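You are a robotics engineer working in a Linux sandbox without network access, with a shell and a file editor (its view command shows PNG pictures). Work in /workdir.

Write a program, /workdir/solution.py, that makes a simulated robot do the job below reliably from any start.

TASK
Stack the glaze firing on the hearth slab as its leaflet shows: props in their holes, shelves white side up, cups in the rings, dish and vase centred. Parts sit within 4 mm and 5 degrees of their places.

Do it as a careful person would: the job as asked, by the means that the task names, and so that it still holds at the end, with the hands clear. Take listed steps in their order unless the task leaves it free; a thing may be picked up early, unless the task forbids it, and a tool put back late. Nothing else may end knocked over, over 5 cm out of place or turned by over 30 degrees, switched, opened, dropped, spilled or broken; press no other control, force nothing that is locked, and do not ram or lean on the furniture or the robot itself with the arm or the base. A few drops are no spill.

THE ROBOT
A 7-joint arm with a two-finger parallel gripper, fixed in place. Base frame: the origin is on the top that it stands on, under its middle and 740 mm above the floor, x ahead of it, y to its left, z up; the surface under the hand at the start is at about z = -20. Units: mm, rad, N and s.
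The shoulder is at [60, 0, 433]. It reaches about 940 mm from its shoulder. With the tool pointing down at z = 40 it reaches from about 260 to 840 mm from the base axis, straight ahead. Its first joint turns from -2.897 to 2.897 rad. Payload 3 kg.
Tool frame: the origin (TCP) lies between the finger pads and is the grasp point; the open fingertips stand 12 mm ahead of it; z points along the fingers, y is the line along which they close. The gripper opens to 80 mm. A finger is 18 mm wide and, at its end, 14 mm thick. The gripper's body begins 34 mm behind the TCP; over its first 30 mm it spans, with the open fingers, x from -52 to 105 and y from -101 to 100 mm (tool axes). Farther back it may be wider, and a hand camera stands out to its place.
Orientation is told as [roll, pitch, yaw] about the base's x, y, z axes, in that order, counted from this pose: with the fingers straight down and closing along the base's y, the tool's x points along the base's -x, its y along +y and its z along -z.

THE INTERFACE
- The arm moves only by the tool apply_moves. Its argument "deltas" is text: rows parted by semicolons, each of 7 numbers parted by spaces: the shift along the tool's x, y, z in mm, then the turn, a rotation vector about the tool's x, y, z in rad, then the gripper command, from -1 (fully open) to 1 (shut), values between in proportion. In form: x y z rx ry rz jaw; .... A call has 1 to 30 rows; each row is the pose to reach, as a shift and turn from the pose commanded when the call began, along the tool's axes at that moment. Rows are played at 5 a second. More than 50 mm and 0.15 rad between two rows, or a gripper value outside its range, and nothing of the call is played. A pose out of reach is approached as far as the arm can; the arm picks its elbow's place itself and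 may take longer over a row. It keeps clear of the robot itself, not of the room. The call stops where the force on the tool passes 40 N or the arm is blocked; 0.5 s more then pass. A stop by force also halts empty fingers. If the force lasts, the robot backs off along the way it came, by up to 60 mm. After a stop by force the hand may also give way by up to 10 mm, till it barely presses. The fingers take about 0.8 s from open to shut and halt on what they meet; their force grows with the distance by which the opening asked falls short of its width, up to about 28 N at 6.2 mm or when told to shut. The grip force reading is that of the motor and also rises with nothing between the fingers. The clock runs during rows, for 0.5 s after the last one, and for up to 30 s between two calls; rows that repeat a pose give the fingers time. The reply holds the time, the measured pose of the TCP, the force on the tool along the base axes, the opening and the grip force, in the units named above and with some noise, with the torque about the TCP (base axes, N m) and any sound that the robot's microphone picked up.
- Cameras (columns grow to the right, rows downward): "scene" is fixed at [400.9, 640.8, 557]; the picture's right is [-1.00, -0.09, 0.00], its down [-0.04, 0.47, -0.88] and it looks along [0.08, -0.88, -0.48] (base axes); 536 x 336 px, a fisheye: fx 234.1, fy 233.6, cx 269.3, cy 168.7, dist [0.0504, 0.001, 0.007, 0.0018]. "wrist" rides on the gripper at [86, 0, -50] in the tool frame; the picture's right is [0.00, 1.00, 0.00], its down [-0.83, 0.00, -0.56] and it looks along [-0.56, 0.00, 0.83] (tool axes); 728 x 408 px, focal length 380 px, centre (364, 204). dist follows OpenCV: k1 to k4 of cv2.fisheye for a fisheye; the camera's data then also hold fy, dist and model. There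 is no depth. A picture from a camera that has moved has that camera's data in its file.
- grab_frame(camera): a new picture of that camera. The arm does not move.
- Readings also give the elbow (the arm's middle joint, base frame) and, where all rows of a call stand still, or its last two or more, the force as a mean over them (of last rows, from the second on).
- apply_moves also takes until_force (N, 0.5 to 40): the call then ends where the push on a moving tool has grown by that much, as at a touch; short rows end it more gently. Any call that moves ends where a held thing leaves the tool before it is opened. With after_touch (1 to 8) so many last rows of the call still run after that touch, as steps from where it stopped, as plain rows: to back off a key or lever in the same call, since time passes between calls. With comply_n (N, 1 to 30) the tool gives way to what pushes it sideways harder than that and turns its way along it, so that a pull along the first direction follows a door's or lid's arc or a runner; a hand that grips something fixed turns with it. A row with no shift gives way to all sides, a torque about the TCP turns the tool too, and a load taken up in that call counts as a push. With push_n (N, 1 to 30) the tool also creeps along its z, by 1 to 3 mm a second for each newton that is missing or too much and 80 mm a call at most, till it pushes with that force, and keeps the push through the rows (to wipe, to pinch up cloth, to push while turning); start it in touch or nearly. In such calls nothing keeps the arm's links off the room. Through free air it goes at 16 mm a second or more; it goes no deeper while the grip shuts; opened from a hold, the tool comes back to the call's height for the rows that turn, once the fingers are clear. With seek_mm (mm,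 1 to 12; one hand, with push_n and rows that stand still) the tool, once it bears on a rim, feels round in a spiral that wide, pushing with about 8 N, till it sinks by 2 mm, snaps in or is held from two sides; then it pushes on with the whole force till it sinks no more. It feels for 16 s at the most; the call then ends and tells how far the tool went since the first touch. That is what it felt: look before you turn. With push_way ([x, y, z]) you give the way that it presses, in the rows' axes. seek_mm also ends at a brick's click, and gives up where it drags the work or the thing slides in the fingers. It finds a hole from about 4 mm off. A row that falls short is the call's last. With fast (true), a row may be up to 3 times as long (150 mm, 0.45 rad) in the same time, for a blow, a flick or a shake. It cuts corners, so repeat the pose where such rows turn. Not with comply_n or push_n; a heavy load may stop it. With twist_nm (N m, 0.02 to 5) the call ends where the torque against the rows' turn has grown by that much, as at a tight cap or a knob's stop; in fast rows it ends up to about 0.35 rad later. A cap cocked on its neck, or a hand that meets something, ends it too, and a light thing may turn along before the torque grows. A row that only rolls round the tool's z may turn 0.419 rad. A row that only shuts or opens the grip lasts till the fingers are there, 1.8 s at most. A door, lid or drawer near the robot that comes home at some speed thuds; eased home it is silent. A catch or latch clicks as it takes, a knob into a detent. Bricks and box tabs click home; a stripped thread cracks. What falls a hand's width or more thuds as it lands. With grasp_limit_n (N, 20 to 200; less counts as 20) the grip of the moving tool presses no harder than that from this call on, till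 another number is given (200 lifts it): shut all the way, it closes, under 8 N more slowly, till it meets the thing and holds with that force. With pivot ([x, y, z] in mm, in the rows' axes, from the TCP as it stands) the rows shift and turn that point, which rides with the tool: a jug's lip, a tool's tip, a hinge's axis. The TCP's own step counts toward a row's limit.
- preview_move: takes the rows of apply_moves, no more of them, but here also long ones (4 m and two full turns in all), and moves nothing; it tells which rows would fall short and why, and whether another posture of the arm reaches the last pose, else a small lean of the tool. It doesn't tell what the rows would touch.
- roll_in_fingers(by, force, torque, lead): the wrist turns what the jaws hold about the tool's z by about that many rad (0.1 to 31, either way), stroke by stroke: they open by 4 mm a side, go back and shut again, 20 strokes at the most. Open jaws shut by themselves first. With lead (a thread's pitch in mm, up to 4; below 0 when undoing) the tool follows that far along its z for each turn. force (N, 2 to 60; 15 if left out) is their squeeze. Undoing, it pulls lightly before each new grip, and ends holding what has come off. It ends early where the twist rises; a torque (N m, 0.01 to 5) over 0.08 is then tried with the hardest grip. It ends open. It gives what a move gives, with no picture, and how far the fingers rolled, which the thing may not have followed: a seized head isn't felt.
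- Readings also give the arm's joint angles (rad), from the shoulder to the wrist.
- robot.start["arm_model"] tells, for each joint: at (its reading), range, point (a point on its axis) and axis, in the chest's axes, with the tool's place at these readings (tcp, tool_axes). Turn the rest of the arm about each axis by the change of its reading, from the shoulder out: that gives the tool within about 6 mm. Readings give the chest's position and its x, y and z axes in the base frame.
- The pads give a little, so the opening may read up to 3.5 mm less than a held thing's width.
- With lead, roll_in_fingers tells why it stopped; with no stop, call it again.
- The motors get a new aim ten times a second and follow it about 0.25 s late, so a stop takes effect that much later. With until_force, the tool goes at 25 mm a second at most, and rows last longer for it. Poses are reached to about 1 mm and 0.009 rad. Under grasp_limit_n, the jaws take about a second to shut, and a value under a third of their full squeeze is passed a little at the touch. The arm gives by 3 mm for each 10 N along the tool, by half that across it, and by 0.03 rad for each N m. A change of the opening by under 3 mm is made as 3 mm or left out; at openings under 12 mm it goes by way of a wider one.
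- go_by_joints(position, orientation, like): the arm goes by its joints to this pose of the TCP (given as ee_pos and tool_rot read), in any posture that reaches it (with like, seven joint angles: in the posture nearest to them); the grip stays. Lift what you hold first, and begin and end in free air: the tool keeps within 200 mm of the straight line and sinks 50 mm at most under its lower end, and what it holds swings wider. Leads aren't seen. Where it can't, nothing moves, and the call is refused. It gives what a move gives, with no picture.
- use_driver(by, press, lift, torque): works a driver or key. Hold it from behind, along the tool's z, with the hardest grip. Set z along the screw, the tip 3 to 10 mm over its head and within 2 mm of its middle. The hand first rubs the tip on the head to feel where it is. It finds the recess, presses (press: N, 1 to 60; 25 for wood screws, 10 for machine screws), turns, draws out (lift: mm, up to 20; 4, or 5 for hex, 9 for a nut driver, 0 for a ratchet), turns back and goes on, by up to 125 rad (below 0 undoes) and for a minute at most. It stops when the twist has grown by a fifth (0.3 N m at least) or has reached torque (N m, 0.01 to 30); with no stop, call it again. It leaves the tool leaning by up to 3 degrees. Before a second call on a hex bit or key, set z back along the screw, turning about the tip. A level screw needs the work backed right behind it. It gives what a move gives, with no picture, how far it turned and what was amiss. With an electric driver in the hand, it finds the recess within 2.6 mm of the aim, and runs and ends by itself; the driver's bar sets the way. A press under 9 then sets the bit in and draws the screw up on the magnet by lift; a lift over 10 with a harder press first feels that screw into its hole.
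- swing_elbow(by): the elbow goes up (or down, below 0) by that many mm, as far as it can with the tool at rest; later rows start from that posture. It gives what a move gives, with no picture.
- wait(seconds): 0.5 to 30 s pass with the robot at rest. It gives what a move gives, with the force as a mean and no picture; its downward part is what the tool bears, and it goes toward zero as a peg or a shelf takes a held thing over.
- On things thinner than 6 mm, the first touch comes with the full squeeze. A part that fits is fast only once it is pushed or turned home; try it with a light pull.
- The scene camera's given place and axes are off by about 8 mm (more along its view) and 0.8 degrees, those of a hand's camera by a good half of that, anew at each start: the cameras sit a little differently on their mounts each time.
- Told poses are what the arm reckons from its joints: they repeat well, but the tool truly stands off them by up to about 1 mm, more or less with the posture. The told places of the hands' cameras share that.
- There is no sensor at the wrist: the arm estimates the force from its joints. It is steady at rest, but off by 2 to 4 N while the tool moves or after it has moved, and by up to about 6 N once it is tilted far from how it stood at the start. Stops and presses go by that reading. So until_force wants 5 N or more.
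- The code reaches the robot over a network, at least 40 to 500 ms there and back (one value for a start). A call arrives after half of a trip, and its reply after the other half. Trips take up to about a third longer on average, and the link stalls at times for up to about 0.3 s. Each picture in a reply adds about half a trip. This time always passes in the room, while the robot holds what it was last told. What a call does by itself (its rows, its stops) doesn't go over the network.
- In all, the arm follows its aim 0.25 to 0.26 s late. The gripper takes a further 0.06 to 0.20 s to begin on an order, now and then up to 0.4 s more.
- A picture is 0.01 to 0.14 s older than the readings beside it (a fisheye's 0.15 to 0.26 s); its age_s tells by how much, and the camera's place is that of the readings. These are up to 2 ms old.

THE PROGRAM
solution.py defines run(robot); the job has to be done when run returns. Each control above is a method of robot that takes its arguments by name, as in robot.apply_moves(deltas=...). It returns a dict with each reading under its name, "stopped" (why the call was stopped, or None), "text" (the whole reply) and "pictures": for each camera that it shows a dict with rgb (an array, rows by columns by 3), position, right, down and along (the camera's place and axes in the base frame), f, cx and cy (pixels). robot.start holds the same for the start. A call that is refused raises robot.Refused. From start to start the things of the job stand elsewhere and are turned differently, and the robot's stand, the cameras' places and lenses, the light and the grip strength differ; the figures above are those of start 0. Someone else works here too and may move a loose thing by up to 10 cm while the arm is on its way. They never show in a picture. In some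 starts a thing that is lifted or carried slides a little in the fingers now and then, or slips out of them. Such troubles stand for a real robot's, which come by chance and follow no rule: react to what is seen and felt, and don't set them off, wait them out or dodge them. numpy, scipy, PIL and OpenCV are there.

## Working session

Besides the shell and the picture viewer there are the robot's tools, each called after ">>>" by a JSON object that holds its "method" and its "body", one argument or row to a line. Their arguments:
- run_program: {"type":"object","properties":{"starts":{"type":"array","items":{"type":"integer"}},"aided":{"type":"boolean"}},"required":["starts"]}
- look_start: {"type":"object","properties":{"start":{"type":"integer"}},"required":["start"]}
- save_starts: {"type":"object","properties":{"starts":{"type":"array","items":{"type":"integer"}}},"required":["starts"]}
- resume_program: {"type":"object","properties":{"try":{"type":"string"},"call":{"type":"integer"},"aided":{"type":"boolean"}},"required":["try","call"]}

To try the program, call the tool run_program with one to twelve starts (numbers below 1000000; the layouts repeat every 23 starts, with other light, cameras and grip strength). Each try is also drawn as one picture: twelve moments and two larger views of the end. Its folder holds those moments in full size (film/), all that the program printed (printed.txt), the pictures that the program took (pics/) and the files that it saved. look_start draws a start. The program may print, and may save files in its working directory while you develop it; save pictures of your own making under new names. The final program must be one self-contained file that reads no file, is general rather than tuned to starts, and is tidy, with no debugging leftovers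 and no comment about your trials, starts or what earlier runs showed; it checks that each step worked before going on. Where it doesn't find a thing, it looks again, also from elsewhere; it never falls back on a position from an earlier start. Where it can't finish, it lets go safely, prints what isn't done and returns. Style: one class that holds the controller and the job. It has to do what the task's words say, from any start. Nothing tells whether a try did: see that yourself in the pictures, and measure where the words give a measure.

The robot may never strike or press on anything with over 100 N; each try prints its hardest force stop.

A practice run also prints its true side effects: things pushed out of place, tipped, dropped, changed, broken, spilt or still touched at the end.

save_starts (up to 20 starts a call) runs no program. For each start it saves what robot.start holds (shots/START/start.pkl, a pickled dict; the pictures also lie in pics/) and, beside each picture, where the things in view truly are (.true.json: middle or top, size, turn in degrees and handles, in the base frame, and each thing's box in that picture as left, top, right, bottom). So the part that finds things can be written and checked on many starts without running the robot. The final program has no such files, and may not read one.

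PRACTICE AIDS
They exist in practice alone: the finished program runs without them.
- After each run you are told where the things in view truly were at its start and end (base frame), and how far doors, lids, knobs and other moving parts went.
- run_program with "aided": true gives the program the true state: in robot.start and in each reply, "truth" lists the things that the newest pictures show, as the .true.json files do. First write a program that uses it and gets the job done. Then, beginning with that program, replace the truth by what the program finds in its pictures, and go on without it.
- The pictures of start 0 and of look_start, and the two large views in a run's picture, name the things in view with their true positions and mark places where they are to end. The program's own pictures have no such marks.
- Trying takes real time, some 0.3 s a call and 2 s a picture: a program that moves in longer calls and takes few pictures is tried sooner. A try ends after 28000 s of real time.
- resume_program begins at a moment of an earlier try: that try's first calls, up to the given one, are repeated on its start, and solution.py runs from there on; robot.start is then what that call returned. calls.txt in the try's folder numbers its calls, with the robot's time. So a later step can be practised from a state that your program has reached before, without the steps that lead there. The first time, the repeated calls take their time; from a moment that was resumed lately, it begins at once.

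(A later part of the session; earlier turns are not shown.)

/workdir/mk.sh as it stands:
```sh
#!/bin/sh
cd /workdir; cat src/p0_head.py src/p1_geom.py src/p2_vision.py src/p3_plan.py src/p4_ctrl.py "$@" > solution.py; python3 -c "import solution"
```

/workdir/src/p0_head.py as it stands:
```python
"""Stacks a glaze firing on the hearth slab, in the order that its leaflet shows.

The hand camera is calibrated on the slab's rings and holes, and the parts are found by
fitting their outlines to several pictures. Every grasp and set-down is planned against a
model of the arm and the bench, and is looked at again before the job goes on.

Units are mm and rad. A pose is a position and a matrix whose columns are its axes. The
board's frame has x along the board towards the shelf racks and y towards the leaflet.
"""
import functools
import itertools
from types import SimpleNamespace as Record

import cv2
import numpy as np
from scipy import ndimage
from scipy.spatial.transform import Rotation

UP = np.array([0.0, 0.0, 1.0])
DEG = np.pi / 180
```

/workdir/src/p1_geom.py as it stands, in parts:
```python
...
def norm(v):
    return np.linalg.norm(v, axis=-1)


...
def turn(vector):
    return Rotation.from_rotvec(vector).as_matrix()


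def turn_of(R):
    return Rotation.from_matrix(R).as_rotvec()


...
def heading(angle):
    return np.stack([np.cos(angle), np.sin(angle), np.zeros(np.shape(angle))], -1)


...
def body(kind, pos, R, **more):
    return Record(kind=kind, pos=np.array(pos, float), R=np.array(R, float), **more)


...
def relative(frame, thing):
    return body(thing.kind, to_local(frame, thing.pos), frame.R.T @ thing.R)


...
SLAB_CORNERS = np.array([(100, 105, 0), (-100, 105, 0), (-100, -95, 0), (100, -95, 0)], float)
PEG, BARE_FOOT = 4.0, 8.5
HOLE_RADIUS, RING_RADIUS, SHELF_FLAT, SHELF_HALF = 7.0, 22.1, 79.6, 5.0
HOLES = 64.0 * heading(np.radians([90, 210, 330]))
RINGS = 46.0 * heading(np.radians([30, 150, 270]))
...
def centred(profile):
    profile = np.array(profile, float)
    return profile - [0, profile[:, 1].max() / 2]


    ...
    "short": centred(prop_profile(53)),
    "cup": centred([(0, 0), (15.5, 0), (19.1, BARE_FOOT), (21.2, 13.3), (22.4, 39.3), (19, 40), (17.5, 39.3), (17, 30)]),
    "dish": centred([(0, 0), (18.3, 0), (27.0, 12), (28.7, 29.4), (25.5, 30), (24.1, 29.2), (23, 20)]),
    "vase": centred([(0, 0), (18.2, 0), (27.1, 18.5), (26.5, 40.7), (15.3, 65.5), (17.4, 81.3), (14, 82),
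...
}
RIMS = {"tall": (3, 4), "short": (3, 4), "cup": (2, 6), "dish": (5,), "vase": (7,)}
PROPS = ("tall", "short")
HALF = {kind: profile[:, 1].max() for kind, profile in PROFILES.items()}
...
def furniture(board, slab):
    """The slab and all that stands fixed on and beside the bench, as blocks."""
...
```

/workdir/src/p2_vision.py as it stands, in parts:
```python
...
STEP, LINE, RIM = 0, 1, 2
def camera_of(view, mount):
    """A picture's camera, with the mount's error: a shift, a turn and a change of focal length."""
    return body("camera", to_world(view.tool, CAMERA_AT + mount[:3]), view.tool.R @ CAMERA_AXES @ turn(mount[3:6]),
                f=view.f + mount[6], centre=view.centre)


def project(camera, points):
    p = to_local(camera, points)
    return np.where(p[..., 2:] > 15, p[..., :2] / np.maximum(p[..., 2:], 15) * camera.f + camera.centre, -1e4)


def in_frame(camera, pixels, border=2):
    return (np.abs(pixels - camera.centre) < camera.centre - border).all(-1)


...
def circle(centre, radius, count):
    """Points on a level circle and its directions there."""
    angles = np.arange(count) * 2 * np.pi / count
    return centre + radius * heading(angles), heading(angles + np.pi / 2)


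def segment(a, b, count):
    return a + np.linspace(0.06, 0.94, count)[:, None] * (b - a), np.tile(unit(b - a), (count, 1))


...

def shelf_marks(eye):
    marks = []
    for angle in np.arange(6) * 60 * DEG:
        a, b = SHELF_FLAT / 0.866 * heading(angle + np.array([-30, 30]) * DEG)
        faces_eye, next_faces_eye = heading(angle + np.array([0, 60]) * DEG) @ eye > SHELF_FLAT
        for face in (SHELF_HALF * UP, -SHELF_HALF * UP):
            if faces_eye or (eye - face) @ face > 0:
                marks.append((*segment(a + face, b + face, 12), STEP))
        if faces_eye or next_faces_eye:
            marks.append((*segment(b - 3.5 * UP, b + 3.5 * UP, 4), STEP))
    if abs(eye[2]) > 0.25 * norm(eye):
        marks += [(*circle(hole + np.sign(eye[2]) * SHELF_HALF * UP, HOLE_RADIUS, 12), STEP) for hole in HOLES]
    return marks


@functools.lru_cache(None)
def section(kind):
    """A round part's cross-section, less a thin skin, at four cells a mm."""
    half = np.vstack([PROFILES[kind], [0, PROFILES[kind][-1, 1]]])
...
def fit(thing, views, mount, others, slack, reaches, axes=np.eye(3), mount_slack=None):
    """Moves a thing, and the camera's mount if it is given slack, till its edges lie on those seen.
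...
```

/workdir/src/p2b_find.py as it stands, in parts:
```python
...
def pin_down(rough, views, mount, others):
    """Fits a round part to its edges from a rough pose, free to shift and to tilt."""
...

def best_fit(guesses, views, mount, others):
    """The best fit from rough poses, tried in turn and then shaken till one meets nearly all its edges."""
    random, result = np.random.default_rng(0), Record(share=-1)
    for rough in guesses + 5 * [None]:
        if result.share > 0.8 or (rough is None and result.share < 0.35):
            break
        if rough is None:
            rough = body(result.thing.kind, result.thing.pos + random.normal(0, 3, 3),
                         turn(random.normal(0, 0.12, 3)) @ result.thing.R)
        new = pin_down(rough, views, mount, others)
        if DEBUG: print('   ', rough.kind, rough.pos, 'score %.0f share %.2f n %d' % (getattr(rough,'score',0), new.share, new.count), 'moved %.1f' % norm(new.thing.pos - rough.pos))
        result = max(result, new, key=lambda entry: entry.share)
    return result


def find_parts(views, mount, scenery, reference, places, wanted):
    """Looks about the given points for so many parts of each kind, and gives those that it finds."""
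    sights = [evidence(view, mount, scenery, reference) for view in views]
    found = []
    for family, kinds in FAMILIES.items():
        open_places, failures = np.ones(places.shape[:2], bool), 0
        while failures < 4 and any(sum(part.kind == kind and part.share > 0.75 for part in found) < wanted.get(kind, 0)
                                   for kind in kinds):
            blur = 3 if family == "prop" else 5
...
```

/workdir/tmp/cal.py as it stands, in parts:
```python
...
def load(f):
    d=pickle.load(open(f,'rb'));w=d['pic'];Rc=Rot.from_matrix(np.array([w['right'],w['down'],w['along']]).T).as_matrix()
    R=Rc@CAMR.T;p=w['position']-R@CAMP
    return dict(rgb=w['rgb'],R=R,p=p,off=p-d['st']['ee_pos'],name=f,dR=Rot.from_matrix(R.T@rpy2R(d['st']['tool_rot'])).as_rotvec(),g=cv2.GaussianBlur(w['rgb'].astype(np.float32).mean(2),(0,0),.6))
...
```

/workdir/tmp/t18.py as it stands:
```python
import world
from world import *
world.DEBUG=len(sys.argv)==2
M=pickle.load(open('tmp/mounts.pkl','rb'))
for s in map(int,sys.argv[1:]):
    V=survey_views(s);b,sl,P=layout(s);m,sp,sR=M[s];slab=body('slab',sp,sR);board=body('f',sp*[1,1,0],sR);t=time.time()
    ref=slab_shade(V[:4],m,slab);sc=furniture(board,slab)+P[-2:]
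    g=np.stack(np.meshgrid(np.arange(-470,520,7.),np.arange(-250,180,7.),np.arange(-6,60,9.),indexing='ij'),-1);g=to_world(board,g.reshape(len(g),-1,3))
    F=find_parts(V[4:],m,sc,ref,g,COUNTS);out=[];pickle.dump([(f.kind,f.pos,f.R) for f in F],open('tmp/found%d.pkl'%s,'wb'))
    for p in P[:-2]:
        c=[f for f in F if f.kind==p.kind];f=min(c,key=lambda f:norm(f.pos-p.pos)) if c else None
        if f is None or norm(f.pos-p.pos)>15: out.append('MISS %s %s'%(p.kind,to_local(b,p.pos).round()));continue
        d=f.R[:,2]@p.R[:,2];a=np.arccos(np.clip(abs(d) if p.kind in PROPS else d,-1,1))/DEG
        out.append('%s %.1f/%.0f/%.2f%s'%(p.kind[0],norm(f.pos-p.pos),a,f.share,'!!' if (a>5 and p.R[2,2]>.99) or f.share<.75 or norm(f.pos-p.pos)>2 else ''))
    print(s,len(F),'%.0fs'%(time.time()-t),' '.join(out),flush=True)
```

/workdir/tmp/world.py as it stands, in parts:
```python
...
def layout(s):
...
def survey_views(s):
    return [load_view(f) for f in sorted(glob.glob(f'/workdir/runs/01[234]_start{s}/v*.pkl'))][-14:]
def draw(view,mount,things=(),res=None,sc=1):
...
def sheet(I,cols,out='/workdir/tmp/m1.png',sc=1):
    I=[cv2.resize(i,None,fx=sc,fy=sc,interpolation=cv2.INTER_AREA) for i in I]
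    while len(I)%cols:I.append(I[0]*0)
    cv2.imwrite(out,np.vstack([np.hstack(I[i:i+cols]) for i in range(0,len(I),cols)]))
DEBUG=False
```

View /workdir/tmp/m1.png

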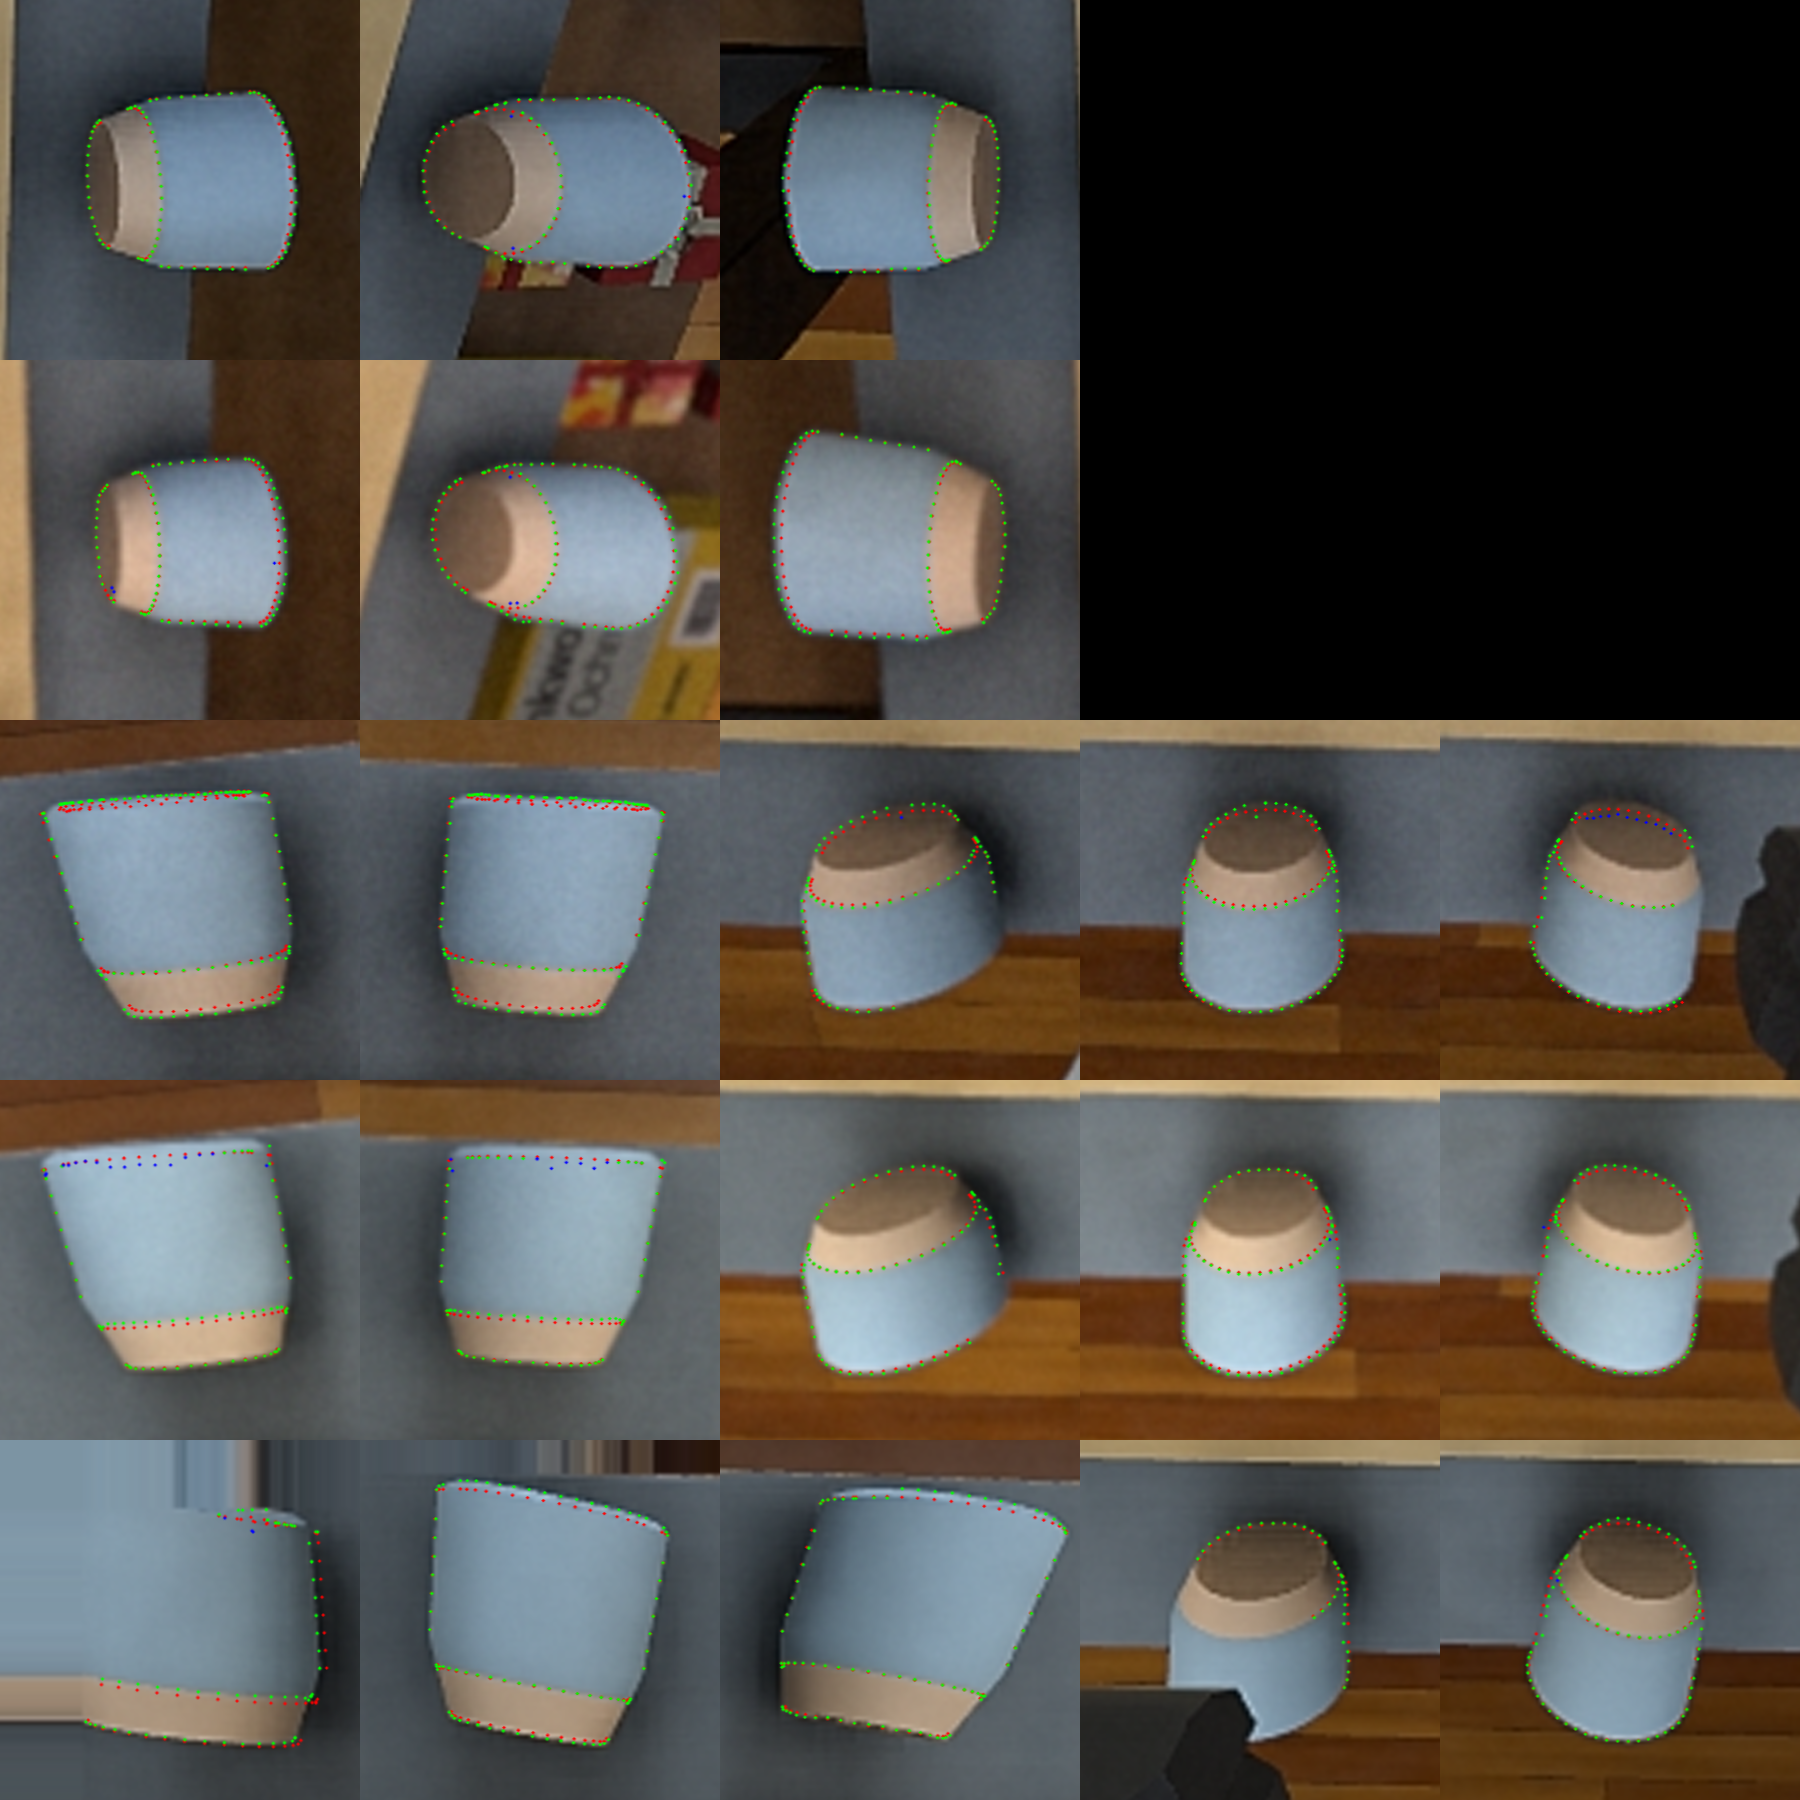

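```bash
cd /workdir; export OMP_NUM_THREADS=1; python3 - <<'E'
s=open('src/p1_geom.py').read()
import re
a=s.index('    "cup": centred');b=s.index('    "dish": centred')
s=s[:a]+'''    "cup": centred([(0, 0), (15.5, 0), (19.4, BARE_FOOT), (21.2, 13.3), (22.4, 39.4), (21.2, 41), (18.7, 41),
                    (17.5, 39.4), (17, 30)]),
'''+s[b:]
s=s.replace('"cup": (2, 6)','"cup": (1, 2, 7)').replace('4.0, 8.5','4.0, 9.0')
open('src/p1_geom.py','w').write(s)
s=open('src/p2b_find.py').read()
a=s.index('def best_fit');b=s.index('def find_parts')
s=s[:a]+'''def variants(part):
    """Poses that a middling fit may have been mistaken for: the other length of prop, and shaken ones."""
    if part.kind in PROPS:
        other = PROPS[part.kind == PROPS[0]]
        for end in (1, -1):
            yield body(other, part.pos + end * (HALF[other] - HALF[part.kind]) * part.R[:, 2], part.R)
    for shake in np.random.default_rng(0).normal(0, 3, (4, 6)):
        yield body(part.kind, part.pos + shake[:3], turn(shake[3:] / 25) @ part.R)


def best_fit(guesses, views, mount, others):
    """The best fit from rough poses and then from its variants; it stops at one that meets nearly all its edges."""
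    result = Record(share=-1)
    for second in (False, True):
        for rough in variants(result.thing) if second and result.share > 0.35 else [] if second else guesses:
            if result.share < 0.8:
                new = pin_down(rough, views, mount, others)
                if DEBUG: print('   ', rough.kind, rough.pos, 'score %.0f share %.2f n %d' % (getattr(rough,'score',0), new.share, new.count), 'moved %.1f' % norm(new.thing.pos - rough.pos))
                result = max(result, new, key=lambda entry: entry.share)
    return result


'''+s[b:]
open('src/p2b_find.py','w').write(s)
E
python3 tmp/t18.py 11 12 15 19 20 22 &
cat > tmp/t22.py <<'E'
from world import *
M=pickle.load(open('tmp/mounts.pkl','rb'));I=[]
for s in range(0,23,2):
    V=survey_views(s);b,sl,P=layout(s);m,sp,sR=M[s];F=[body(*f) for f in pickle.load(open(f'tmp/found{s}.pkl','rb'))]
    for k in(-2,-1):
        p=P[k];o=furniture(b,sl)+F+[P[-3-k]]
        r=fit(p,V,m,o,(4,4,4,.03,.03,.03),(5,3,2,1.5,1),p.R);d=relative(p,r.thing)
        print(s,k,d.pos,turn_of(d.R)*1000,'%.2f'%r.share,r.count)
        if s==4 and k==-2:
            for v in V[4:]:
                c=camera_of(v,m);px=project(c,p.pos)
                if in_frame(c,px,15): I.append(cv2.getRectSubPix(draw(v,m,[r.thing],r,2),(640,640),tuple(px*2)))
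sheet(I,3)
E
python3 tmp/t22.py; wait
```

```text
0 -2 [-0.04  0.26 -0.47] [1.11 1.36 1.11] 0.78 411
0 -1 [ 0.03  0.11 -0.36] [-0.61 -3.92 -2.14] 0.80 224
2 -2 [-0.6  -0.1  -0.59] [-0.53  6.02  2.13] 0.69 387
2 -1 [-0.09 -0.13 -0.69] [-0.72  2.23  2.42] 0.74 194
4 -2 [-0.09  0.3   0.19] [0.36 4.6  1.75] 0.75 476
4 -1 [ 0.6   0.19 -0.13] [1.57 7.38 2.75] 0.69 218
6 -2 [-0.27 -0.17 -0.23] [-0.07  2.79 -0.37] 0.78 424
6 -1 [ 0.67 -0.16  0.04] [-5.7  16.89  6.88] 0.77 192
8 -2 [-0.05  0.1   0.35] [ 0.93 -0.96  1.13] 0.78 510
8 -1 [0.37 0.01 0.18] [ 0.13 -6.89  0.75] 0.79 208
10 -2 [ 0.06  0.12 -0.26] [1.2  2.47 2.26] 0.66 395
10 -1 [ 0.17 -0.13 -0.38] [-1.2  -4.18  4.35] 0.74 231
12 -2 [ 0.19  0.01 -0.24] [1.08 3.5  1.99] 0.68 461
12 -1 [0.82 0.07 0.05] [-7.15  7.79 -2.08] 0.66 193
14 -2 [-0.38 -0.6  -0.58] [ 0.47  3.04 -1.58] 0.80 451
14 -1 [ 0.16 -0.66 -0.03] [-9.37 16.46  5.74] 0.82 167
16 -2 [-0.37 -0.37  0.46] [ 0.52 -0.95 -0.09] 0.77 499
16 -1 [ 0.56 -0.44 -0.35] [-7.86 -5.34  0.98] 0.77 215
18 -2 [-0.57  0.31 -0.63] [ 0.55 -0.36  1.01] 0.72 473
18 -1 [-0.19  0.25 -0.32] [-12.49  15.18   7.69] 0.73 222
20 -2 [ 0.05 -1.26 -0.02] [ 1.41  4.95 -0.82] 0.82 424
20 -1 [-0.05 -1.65 -0.34] [-1.48 -4.86 -5.95] 0.79 191
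22 -2 [-0.32  0.27  0.32] [-0.82  0.87  2.12] 0.75 405
22 -1 [ 0.62  0.11 -0.46] [-3.49 -9.37  1.47] 0.73 176
11 11 10s t 0.7/0/0.93 t 0.6/0/0.96 t 0.3/0/0.97 c 0.7/0/0.96 c 0.7/0/0.95 c 0.7/172/0.96 s 0.7/0/0.96 s 0.8/0/0.95 s 0.6/0/0.95 d 0.4/0/0.97 v 0.2/0/0.92
12 11 10s t 0.2/1/0.82 t 0.8/1/0.87 t 0.6/1/0.88 c 0.3/176/0.88 c 0.7/0/0.93 c 0.7/0/0.91 s 0.5/0/0.92 s 0.6/0/0.94 s 0.8/1/0.87 d 0.4/0/0.96 v 0.6/0/0.93
15 11 10s t 0.6/0/0.95 t 1.0/0/0.95 t 0.9/1/0.92 c 0.8/0/0.97 c 0.8/0/0.95 c 1.4/171/0.88 s 1.0/0/0.94 s 0.6/0/0.91 s 0.3/12/0.89 d 1.4/0/0.93 v 0.4/0/0.90
19 10 17s MISS tall [ 37. 157.  31.] t 1.0/0/0.94 t 1.0/0/0.96 c 0.7/0/0.95 c 0.7/0/0.97 c 0.9/172/0.89 s 0.6/0/0.95 s 0.7/0/0.89 s 1.0/73/0.94 d 0.4/0/0.96 v 0.7/0/0.92
20 11 11s t 0.9/0/0.96 t 1.5/0/0.91 t 1.7/0/0.89 c 1.8/175/0.86 c 0.8/0/0.85 c 1.3/0/0.79 s 1.6/1/0.91 s 1.1/0/0.93 s 1.4/1/0.90 d 0.8/0/0.82 v 0.3/0/0.87
22 11 11s t 1.0/0/0.96 t 1.8/1/0.93 t 1.0/52/0.88 c 1.5/0/0.91 c 1.0/0/0.98 c 1.1/0/0.95 s 1.2/8/0.88 s 1.1/0/0.96 s 1.9/1/0.85 d 1.1/0/0.96 v 0.8/0/0.92
```

View /workdir/tmp/m1.png

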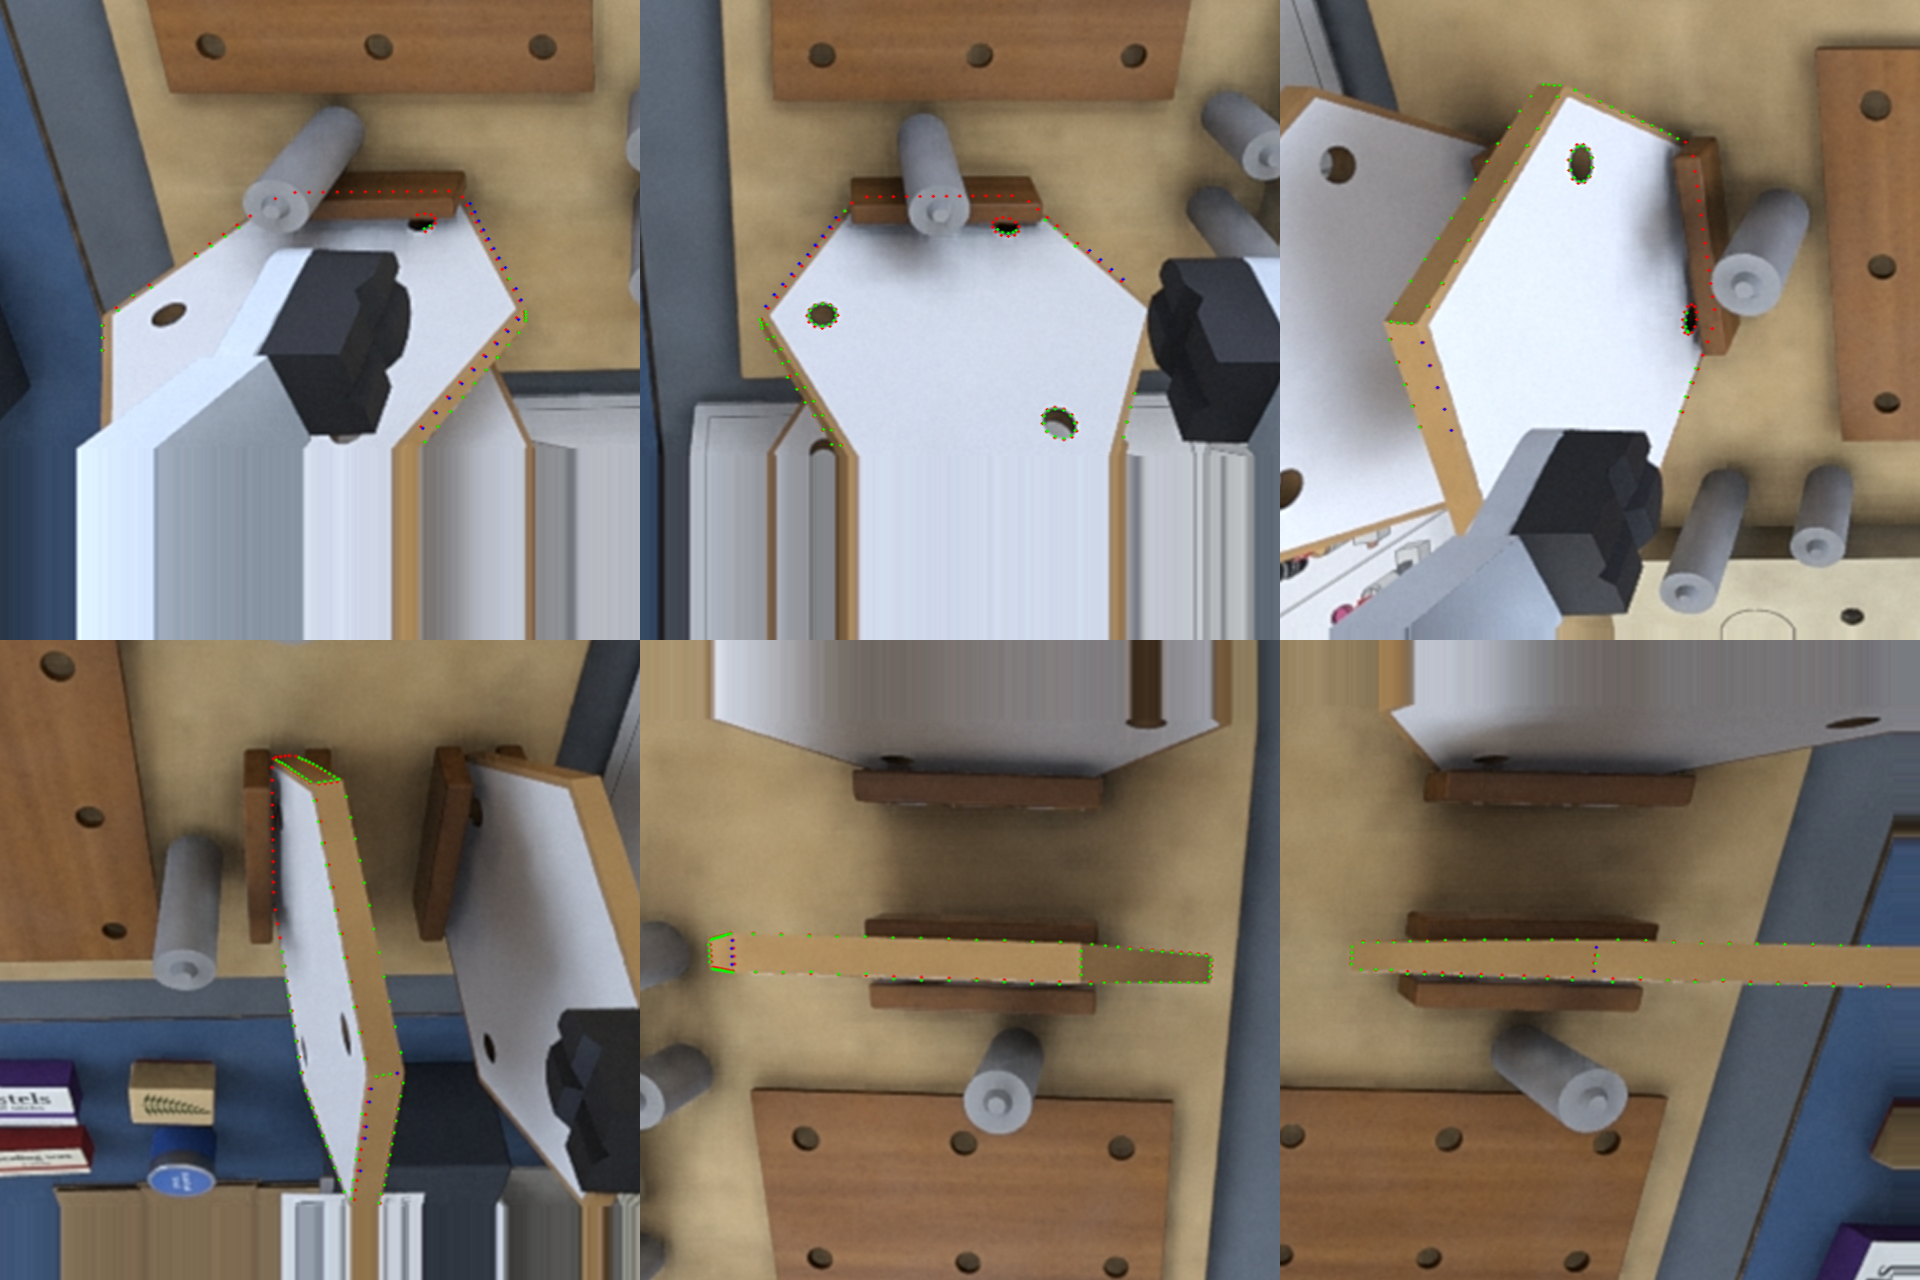

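```bash
cd /workdir; export OMP_NUM_THREADS=1; python3 - <<'E'
s=open('src/p2_vision.py').read()
a=s.index('def shelf_marks');b=s.index('@functools.lru_cache(None)\ndef section')
s=s[:a]+'''def shelf_marks(eye):
    marks, top = [], SHELF_HALF * UP
    for angle in np.arange(6) * 60 * DEG:
        a, b = heading(angle + np.array([-30, 30]) * DEG) / 0.866
        faces_eye, next_faces_eye = heading(angle + np.array([0, 60]) * DEG) @ eye > SHELF_FLAT
        for face in (top, -top):
            if faces_eye != ((eye - face) @ face > 0):
                marks.append((*segment(SHELF_FLAT * a + face, SHELF_FLAT * b + face, 12), STEP))
        if eye[2] > SHELF_HALF:
            marks.append((*segment(COAT_FLAT * a + top, COAT_FLAT * b + top, 12), STEP))
        if faces_eye != next_faces_eye:
            marks.append((*segment(SHELF_FLAT * b - 0.7 * top, SHELF_FLAT * b + 0.7 * top, 4), STEP))
    if abs(eye[2]) > 0.25 * norm(eye):
        marks += [(*circle(hole + np.sign(eye[2]) * top, SHELF_HOLE, 12), STEP) for hole in HOLES]
    return marks


'''+s[b:]
open('src/p2_vision.py','w').write(s)
s=open('src/p1_geom.py').read()
s=s.replace("HOLE_RADIUS, RING_RADIUS, SHELF_FLAT, SHELF_HALF = 7.0, 22.1, 79.6, 5.0\n","HOLE_RADIUS, RING_RADIUS = 7.0, 22.1\nSHELF_FLAT, COAT_FLAT, SHELF_HALF, SHELF_HOLE = 79.6, 76.6, 5.0, 7.0\n")
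open('src/p1_geom.py','w').write(s)
E
cat > tmp/t22.py <<'E'
import world
from world import *
M=pickle.load(open('tmp/mounts.pkl','rb'));D=[]
for s in range(0,23,3):
    V=survey_views(s);b,sl,P=layout(s);m,sp,sR=M[s];F=[body(*f) for f in pickle.load(open(f'tmp/found{s}.pkl','rb'))]
    D.append((V,m,P[-2],furniture(b,sl)+F+[P[-1]]))
def ev():
    R=[fit(p,V,m,o,(4,4,4,.03,.03,.03),(2,1.5,1),p.R) for V,m,p,o in D]
    return np.mean([r.share for r in R]),np.mean([relative(d[2],r.thing).pos for d,r in zip(D,R)],0)
for name,vals in (('COAT_FLAT',(75.5,76,76.5,77,77.5,78)),('SHELF_FLAT',(79,79.6,80,80.5)),('SHELF_HOLE',(6,6.5,7,7.5)),('SHELF_HALF',(4.7,5,5.3))):
    r=[]
    for x in vals: setattr(world,name,x);r.append(ev());print(name,x,'%.3f'%r[-1][0],r[-1][1])
    setattr(world,name,vals[np.argmax([a for a,_ in r])])
E
python3 tmp/t22.py
```

```text
COAT_FLAT 75.5 0.700 [-0.35 -0.15 -0.26]
COAT_FLAT 76 0.811 [-0.24 -0.11 -0.25]
COAT_FLAT 76.5 0.853 [-0.17 -0.17 -0.25]
COAT_FLAT 77 0.820 [-0.33 -0.19 -0.26]
COAT_FLAT 77.5 0.725 [-0.48 -0.12 -0.28]
COAT_FLAT 78 0.669 [-0.51 -0.1  -0.29]
SHELF_FLAT 79 0.759 [-0.28 -0.25 -0.26]
SHELF_FLAT 79.6 0.853 [-0.17 -0.17 -0.25]
SHELF_FLAT 80 0.846 [-0.1  -0.21 -0.23]
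SHELF_FLAT 80.5 0.765 [-0.05 -0.25 -0.2 ]
SHELF_HOLE 6 0.878 [-0.11 -0.15 -0.25]
SHELF_HOLE 6.5 0.876 [-0.13 -0.16 -0.25]
SHELF_HOLE 7 0.853 [-0.17 -0.17 -0.25]
SHELF_HOLE 7.5 0.806 [-0.16 -0.16 -0.26]
SHELF_HALF 4.7 0.803 [-0.09 -0.15 -0.09]
SHELF_HALF 5 0.878 [-0.11 -0.15 -0.25]
SHELF_HALF 5.3 0.876 [-0.22 -0.13 -0.32]
```

```bash
cd /workdir; sed -i 's/= 79.6, 76.6, 5.0, 7.0/= 79.7, 76.5, 5.0, 6.3/' src/p1_geom.py; grep -n -A12 -- "-- shelf" runs/010_start0/printed.txt | cut -c1-170; echo; cut -c1-190 runs/011_start0/printed.txt; ls runs/011_start0 runs/011_start0/film
```

```text
76:-- shelf [285. 133.  71.] lean 90 [-58.  16.   0.] cost 3.8 w10.0 tip 9
77- 170.7 pre       F[-1.6 -0.4 -0.7] w23.2 e[-0.4 -0.2  0.7] r[-2.  4.  4.] dq0.34  
78- 173.3 at        F[-2.3  0.4  2.7] w23.2 e[-0.8 -0.1  0. ] r[ 4. -5. -5.] dq0.22  
79- 174.3 shut      F[-3.5 -1.8  2.7] w10.0 e[ 0.1 -0.3 -0.1] r[-7. -3. -1.]  
80- 176.6 lift      F[-1.5  1.4 -5.1] w10.0 e[-0.2 -0.3  0.5] r[ 1. -2. -3.] dq0.35  
81- 187.5 above     F[-2.6  3.3 -3.6] w10.0 e[ 0.3 -0.6 -0.5] r[-4.  3.  1.] dq0.02  
82-   held (array([ 0.82,  0.01, -0.5 ]), 9, -105.0) tilt want 9.0
83- 188.7 near      F[-2.6  1.9 -3.3] w10.0 e[-0.8  0.1  0.1] r[ 4. -3.  0.]  
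84- 190.8 down      F[-4.2  0.3 -1.7] w10.0 e[ 0.9  0.4 -0.7] r[ 4.  4. -1.] dq0.03  
85- 194.3 open      F[-4.2  1.2 -1.9] w46.6  
86- 195.7 back      F[-2.8  2.9 -2.5] w46.6 e[-0.  -0.3  0.5] r[-1.  2. -1.] dq0.03  
87-   placed (array([ -15.4 , -103.56,  -31.  ]), 36)
88--- short [  44. -142.   19.] lean 0 [ 0.  0. 14.] cost 0.8 w27.0 tip 0
--
136:-- shelf [285.  48.  71.] lean 90 [-61.  35.   0.] cost 2.0 w10.0 tip 3
137- 295.4 pre       F[ 0.1 -2.   2.4] w22.8 e[ 0.3 -0.3 -0. ] r[-0. -1. -1.] dq0.05  
138- 297.9 at        F[-4.  -0.7  1.2] w22.8 e[ 0.   0.2 -0.1] r[-1. -0. -2.] dq0.02  
139- 298.9 shut      F[-4.2 -1.6  1. ] w10.0 e[-0.3 -0.  -0.2] r[-5.  3.  1.]  
140- 301.2 lift      F[-2.9  0.4 -4.4] w10.0 e[ 0.8 -0.8 -0.4] r[-4. -1.  1.] dq0.03  
141- 306.3 above     F[-3.6  0.9  1.2] w10.0 e[ 0.4  0.3 -0.6] r[4. 0. 2.] dq0.02  
142-   held (array([0.91, 0.25, 0.12]), 3, 136.0) tilt want 2.9
143- 307.3 near      F[-2.9  1.3  1.4] w10.0 e[-0.2 -0.5  0.4] r[-2.  1.  1.]  
144- 309.4 down      F[-3.6 -0.7  1.5] w10.0 e[ 0.1 -0.  -1.3] r[-2.  1.  1.] dq0.02  
145- 312.6 open      F[-3.7 -0.5  2.7] w46.6  
146- 313.9 back      F[0.2 0.7 0.5] w46.6 e[-0.3 -0.3  0.7] r[-2.  7.  4.] dq0.03  
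147-   placed (array([-56.4 ,  23.44, -42.  ]), 28)
148--- vase [-337.    9.   33.] lean 0 [ 0.  0. 34.] cost 0.9 w34.3 tip 0

 191.9 open      F[-4.8  0.  -1.4] w22.2  
(array([-0.4 ,  2.44,  8.  ]), 7, -105.0)
 193.2 open      F[-5.1  1.1 -1.7] w33.8  
 194.3 open      F[-4.6  1.3 -1.4] w46.6  
(array([0.6 , 0.44, 2.  ]), 1, -105.0)
 195.4 open      F[-4.4  1.5 -1.1] w51.8  
 196.4 open      F[-4.1  2.   0.3] w58.0  
(array([0.6 , 0.44, 0.  ]), 0, -105.0)
 197.5 open      F[-4.1  1.9  0.3] w64.0  
 198.4 open      F[-4.   2.   0.3] w68.0  
(array([0.6 , 0.44, 0.  ]), 0, -105.0)
 199.9 back      F[-2.4  3.9  0.1] w68.0  
(array([0.6 , 0.44, 0.  ]), 0, -105.0)
runs/011_start0:
calls.txt
film
film.png
pics
printed.txt
solution.py
v000_o.pkl
v001_o.pkl
v002_o.pkl
v003_o.pkl
v004_post.pkl

runs/011_start0/film:
00_0s.png
01_20s.png
02_43s.png
03_54s.png
04_74s.png
05_89s.png
06_107s.png
07_120s.png
08_141s.png
09_157s.png
10_187s.png
11_200s.png
```

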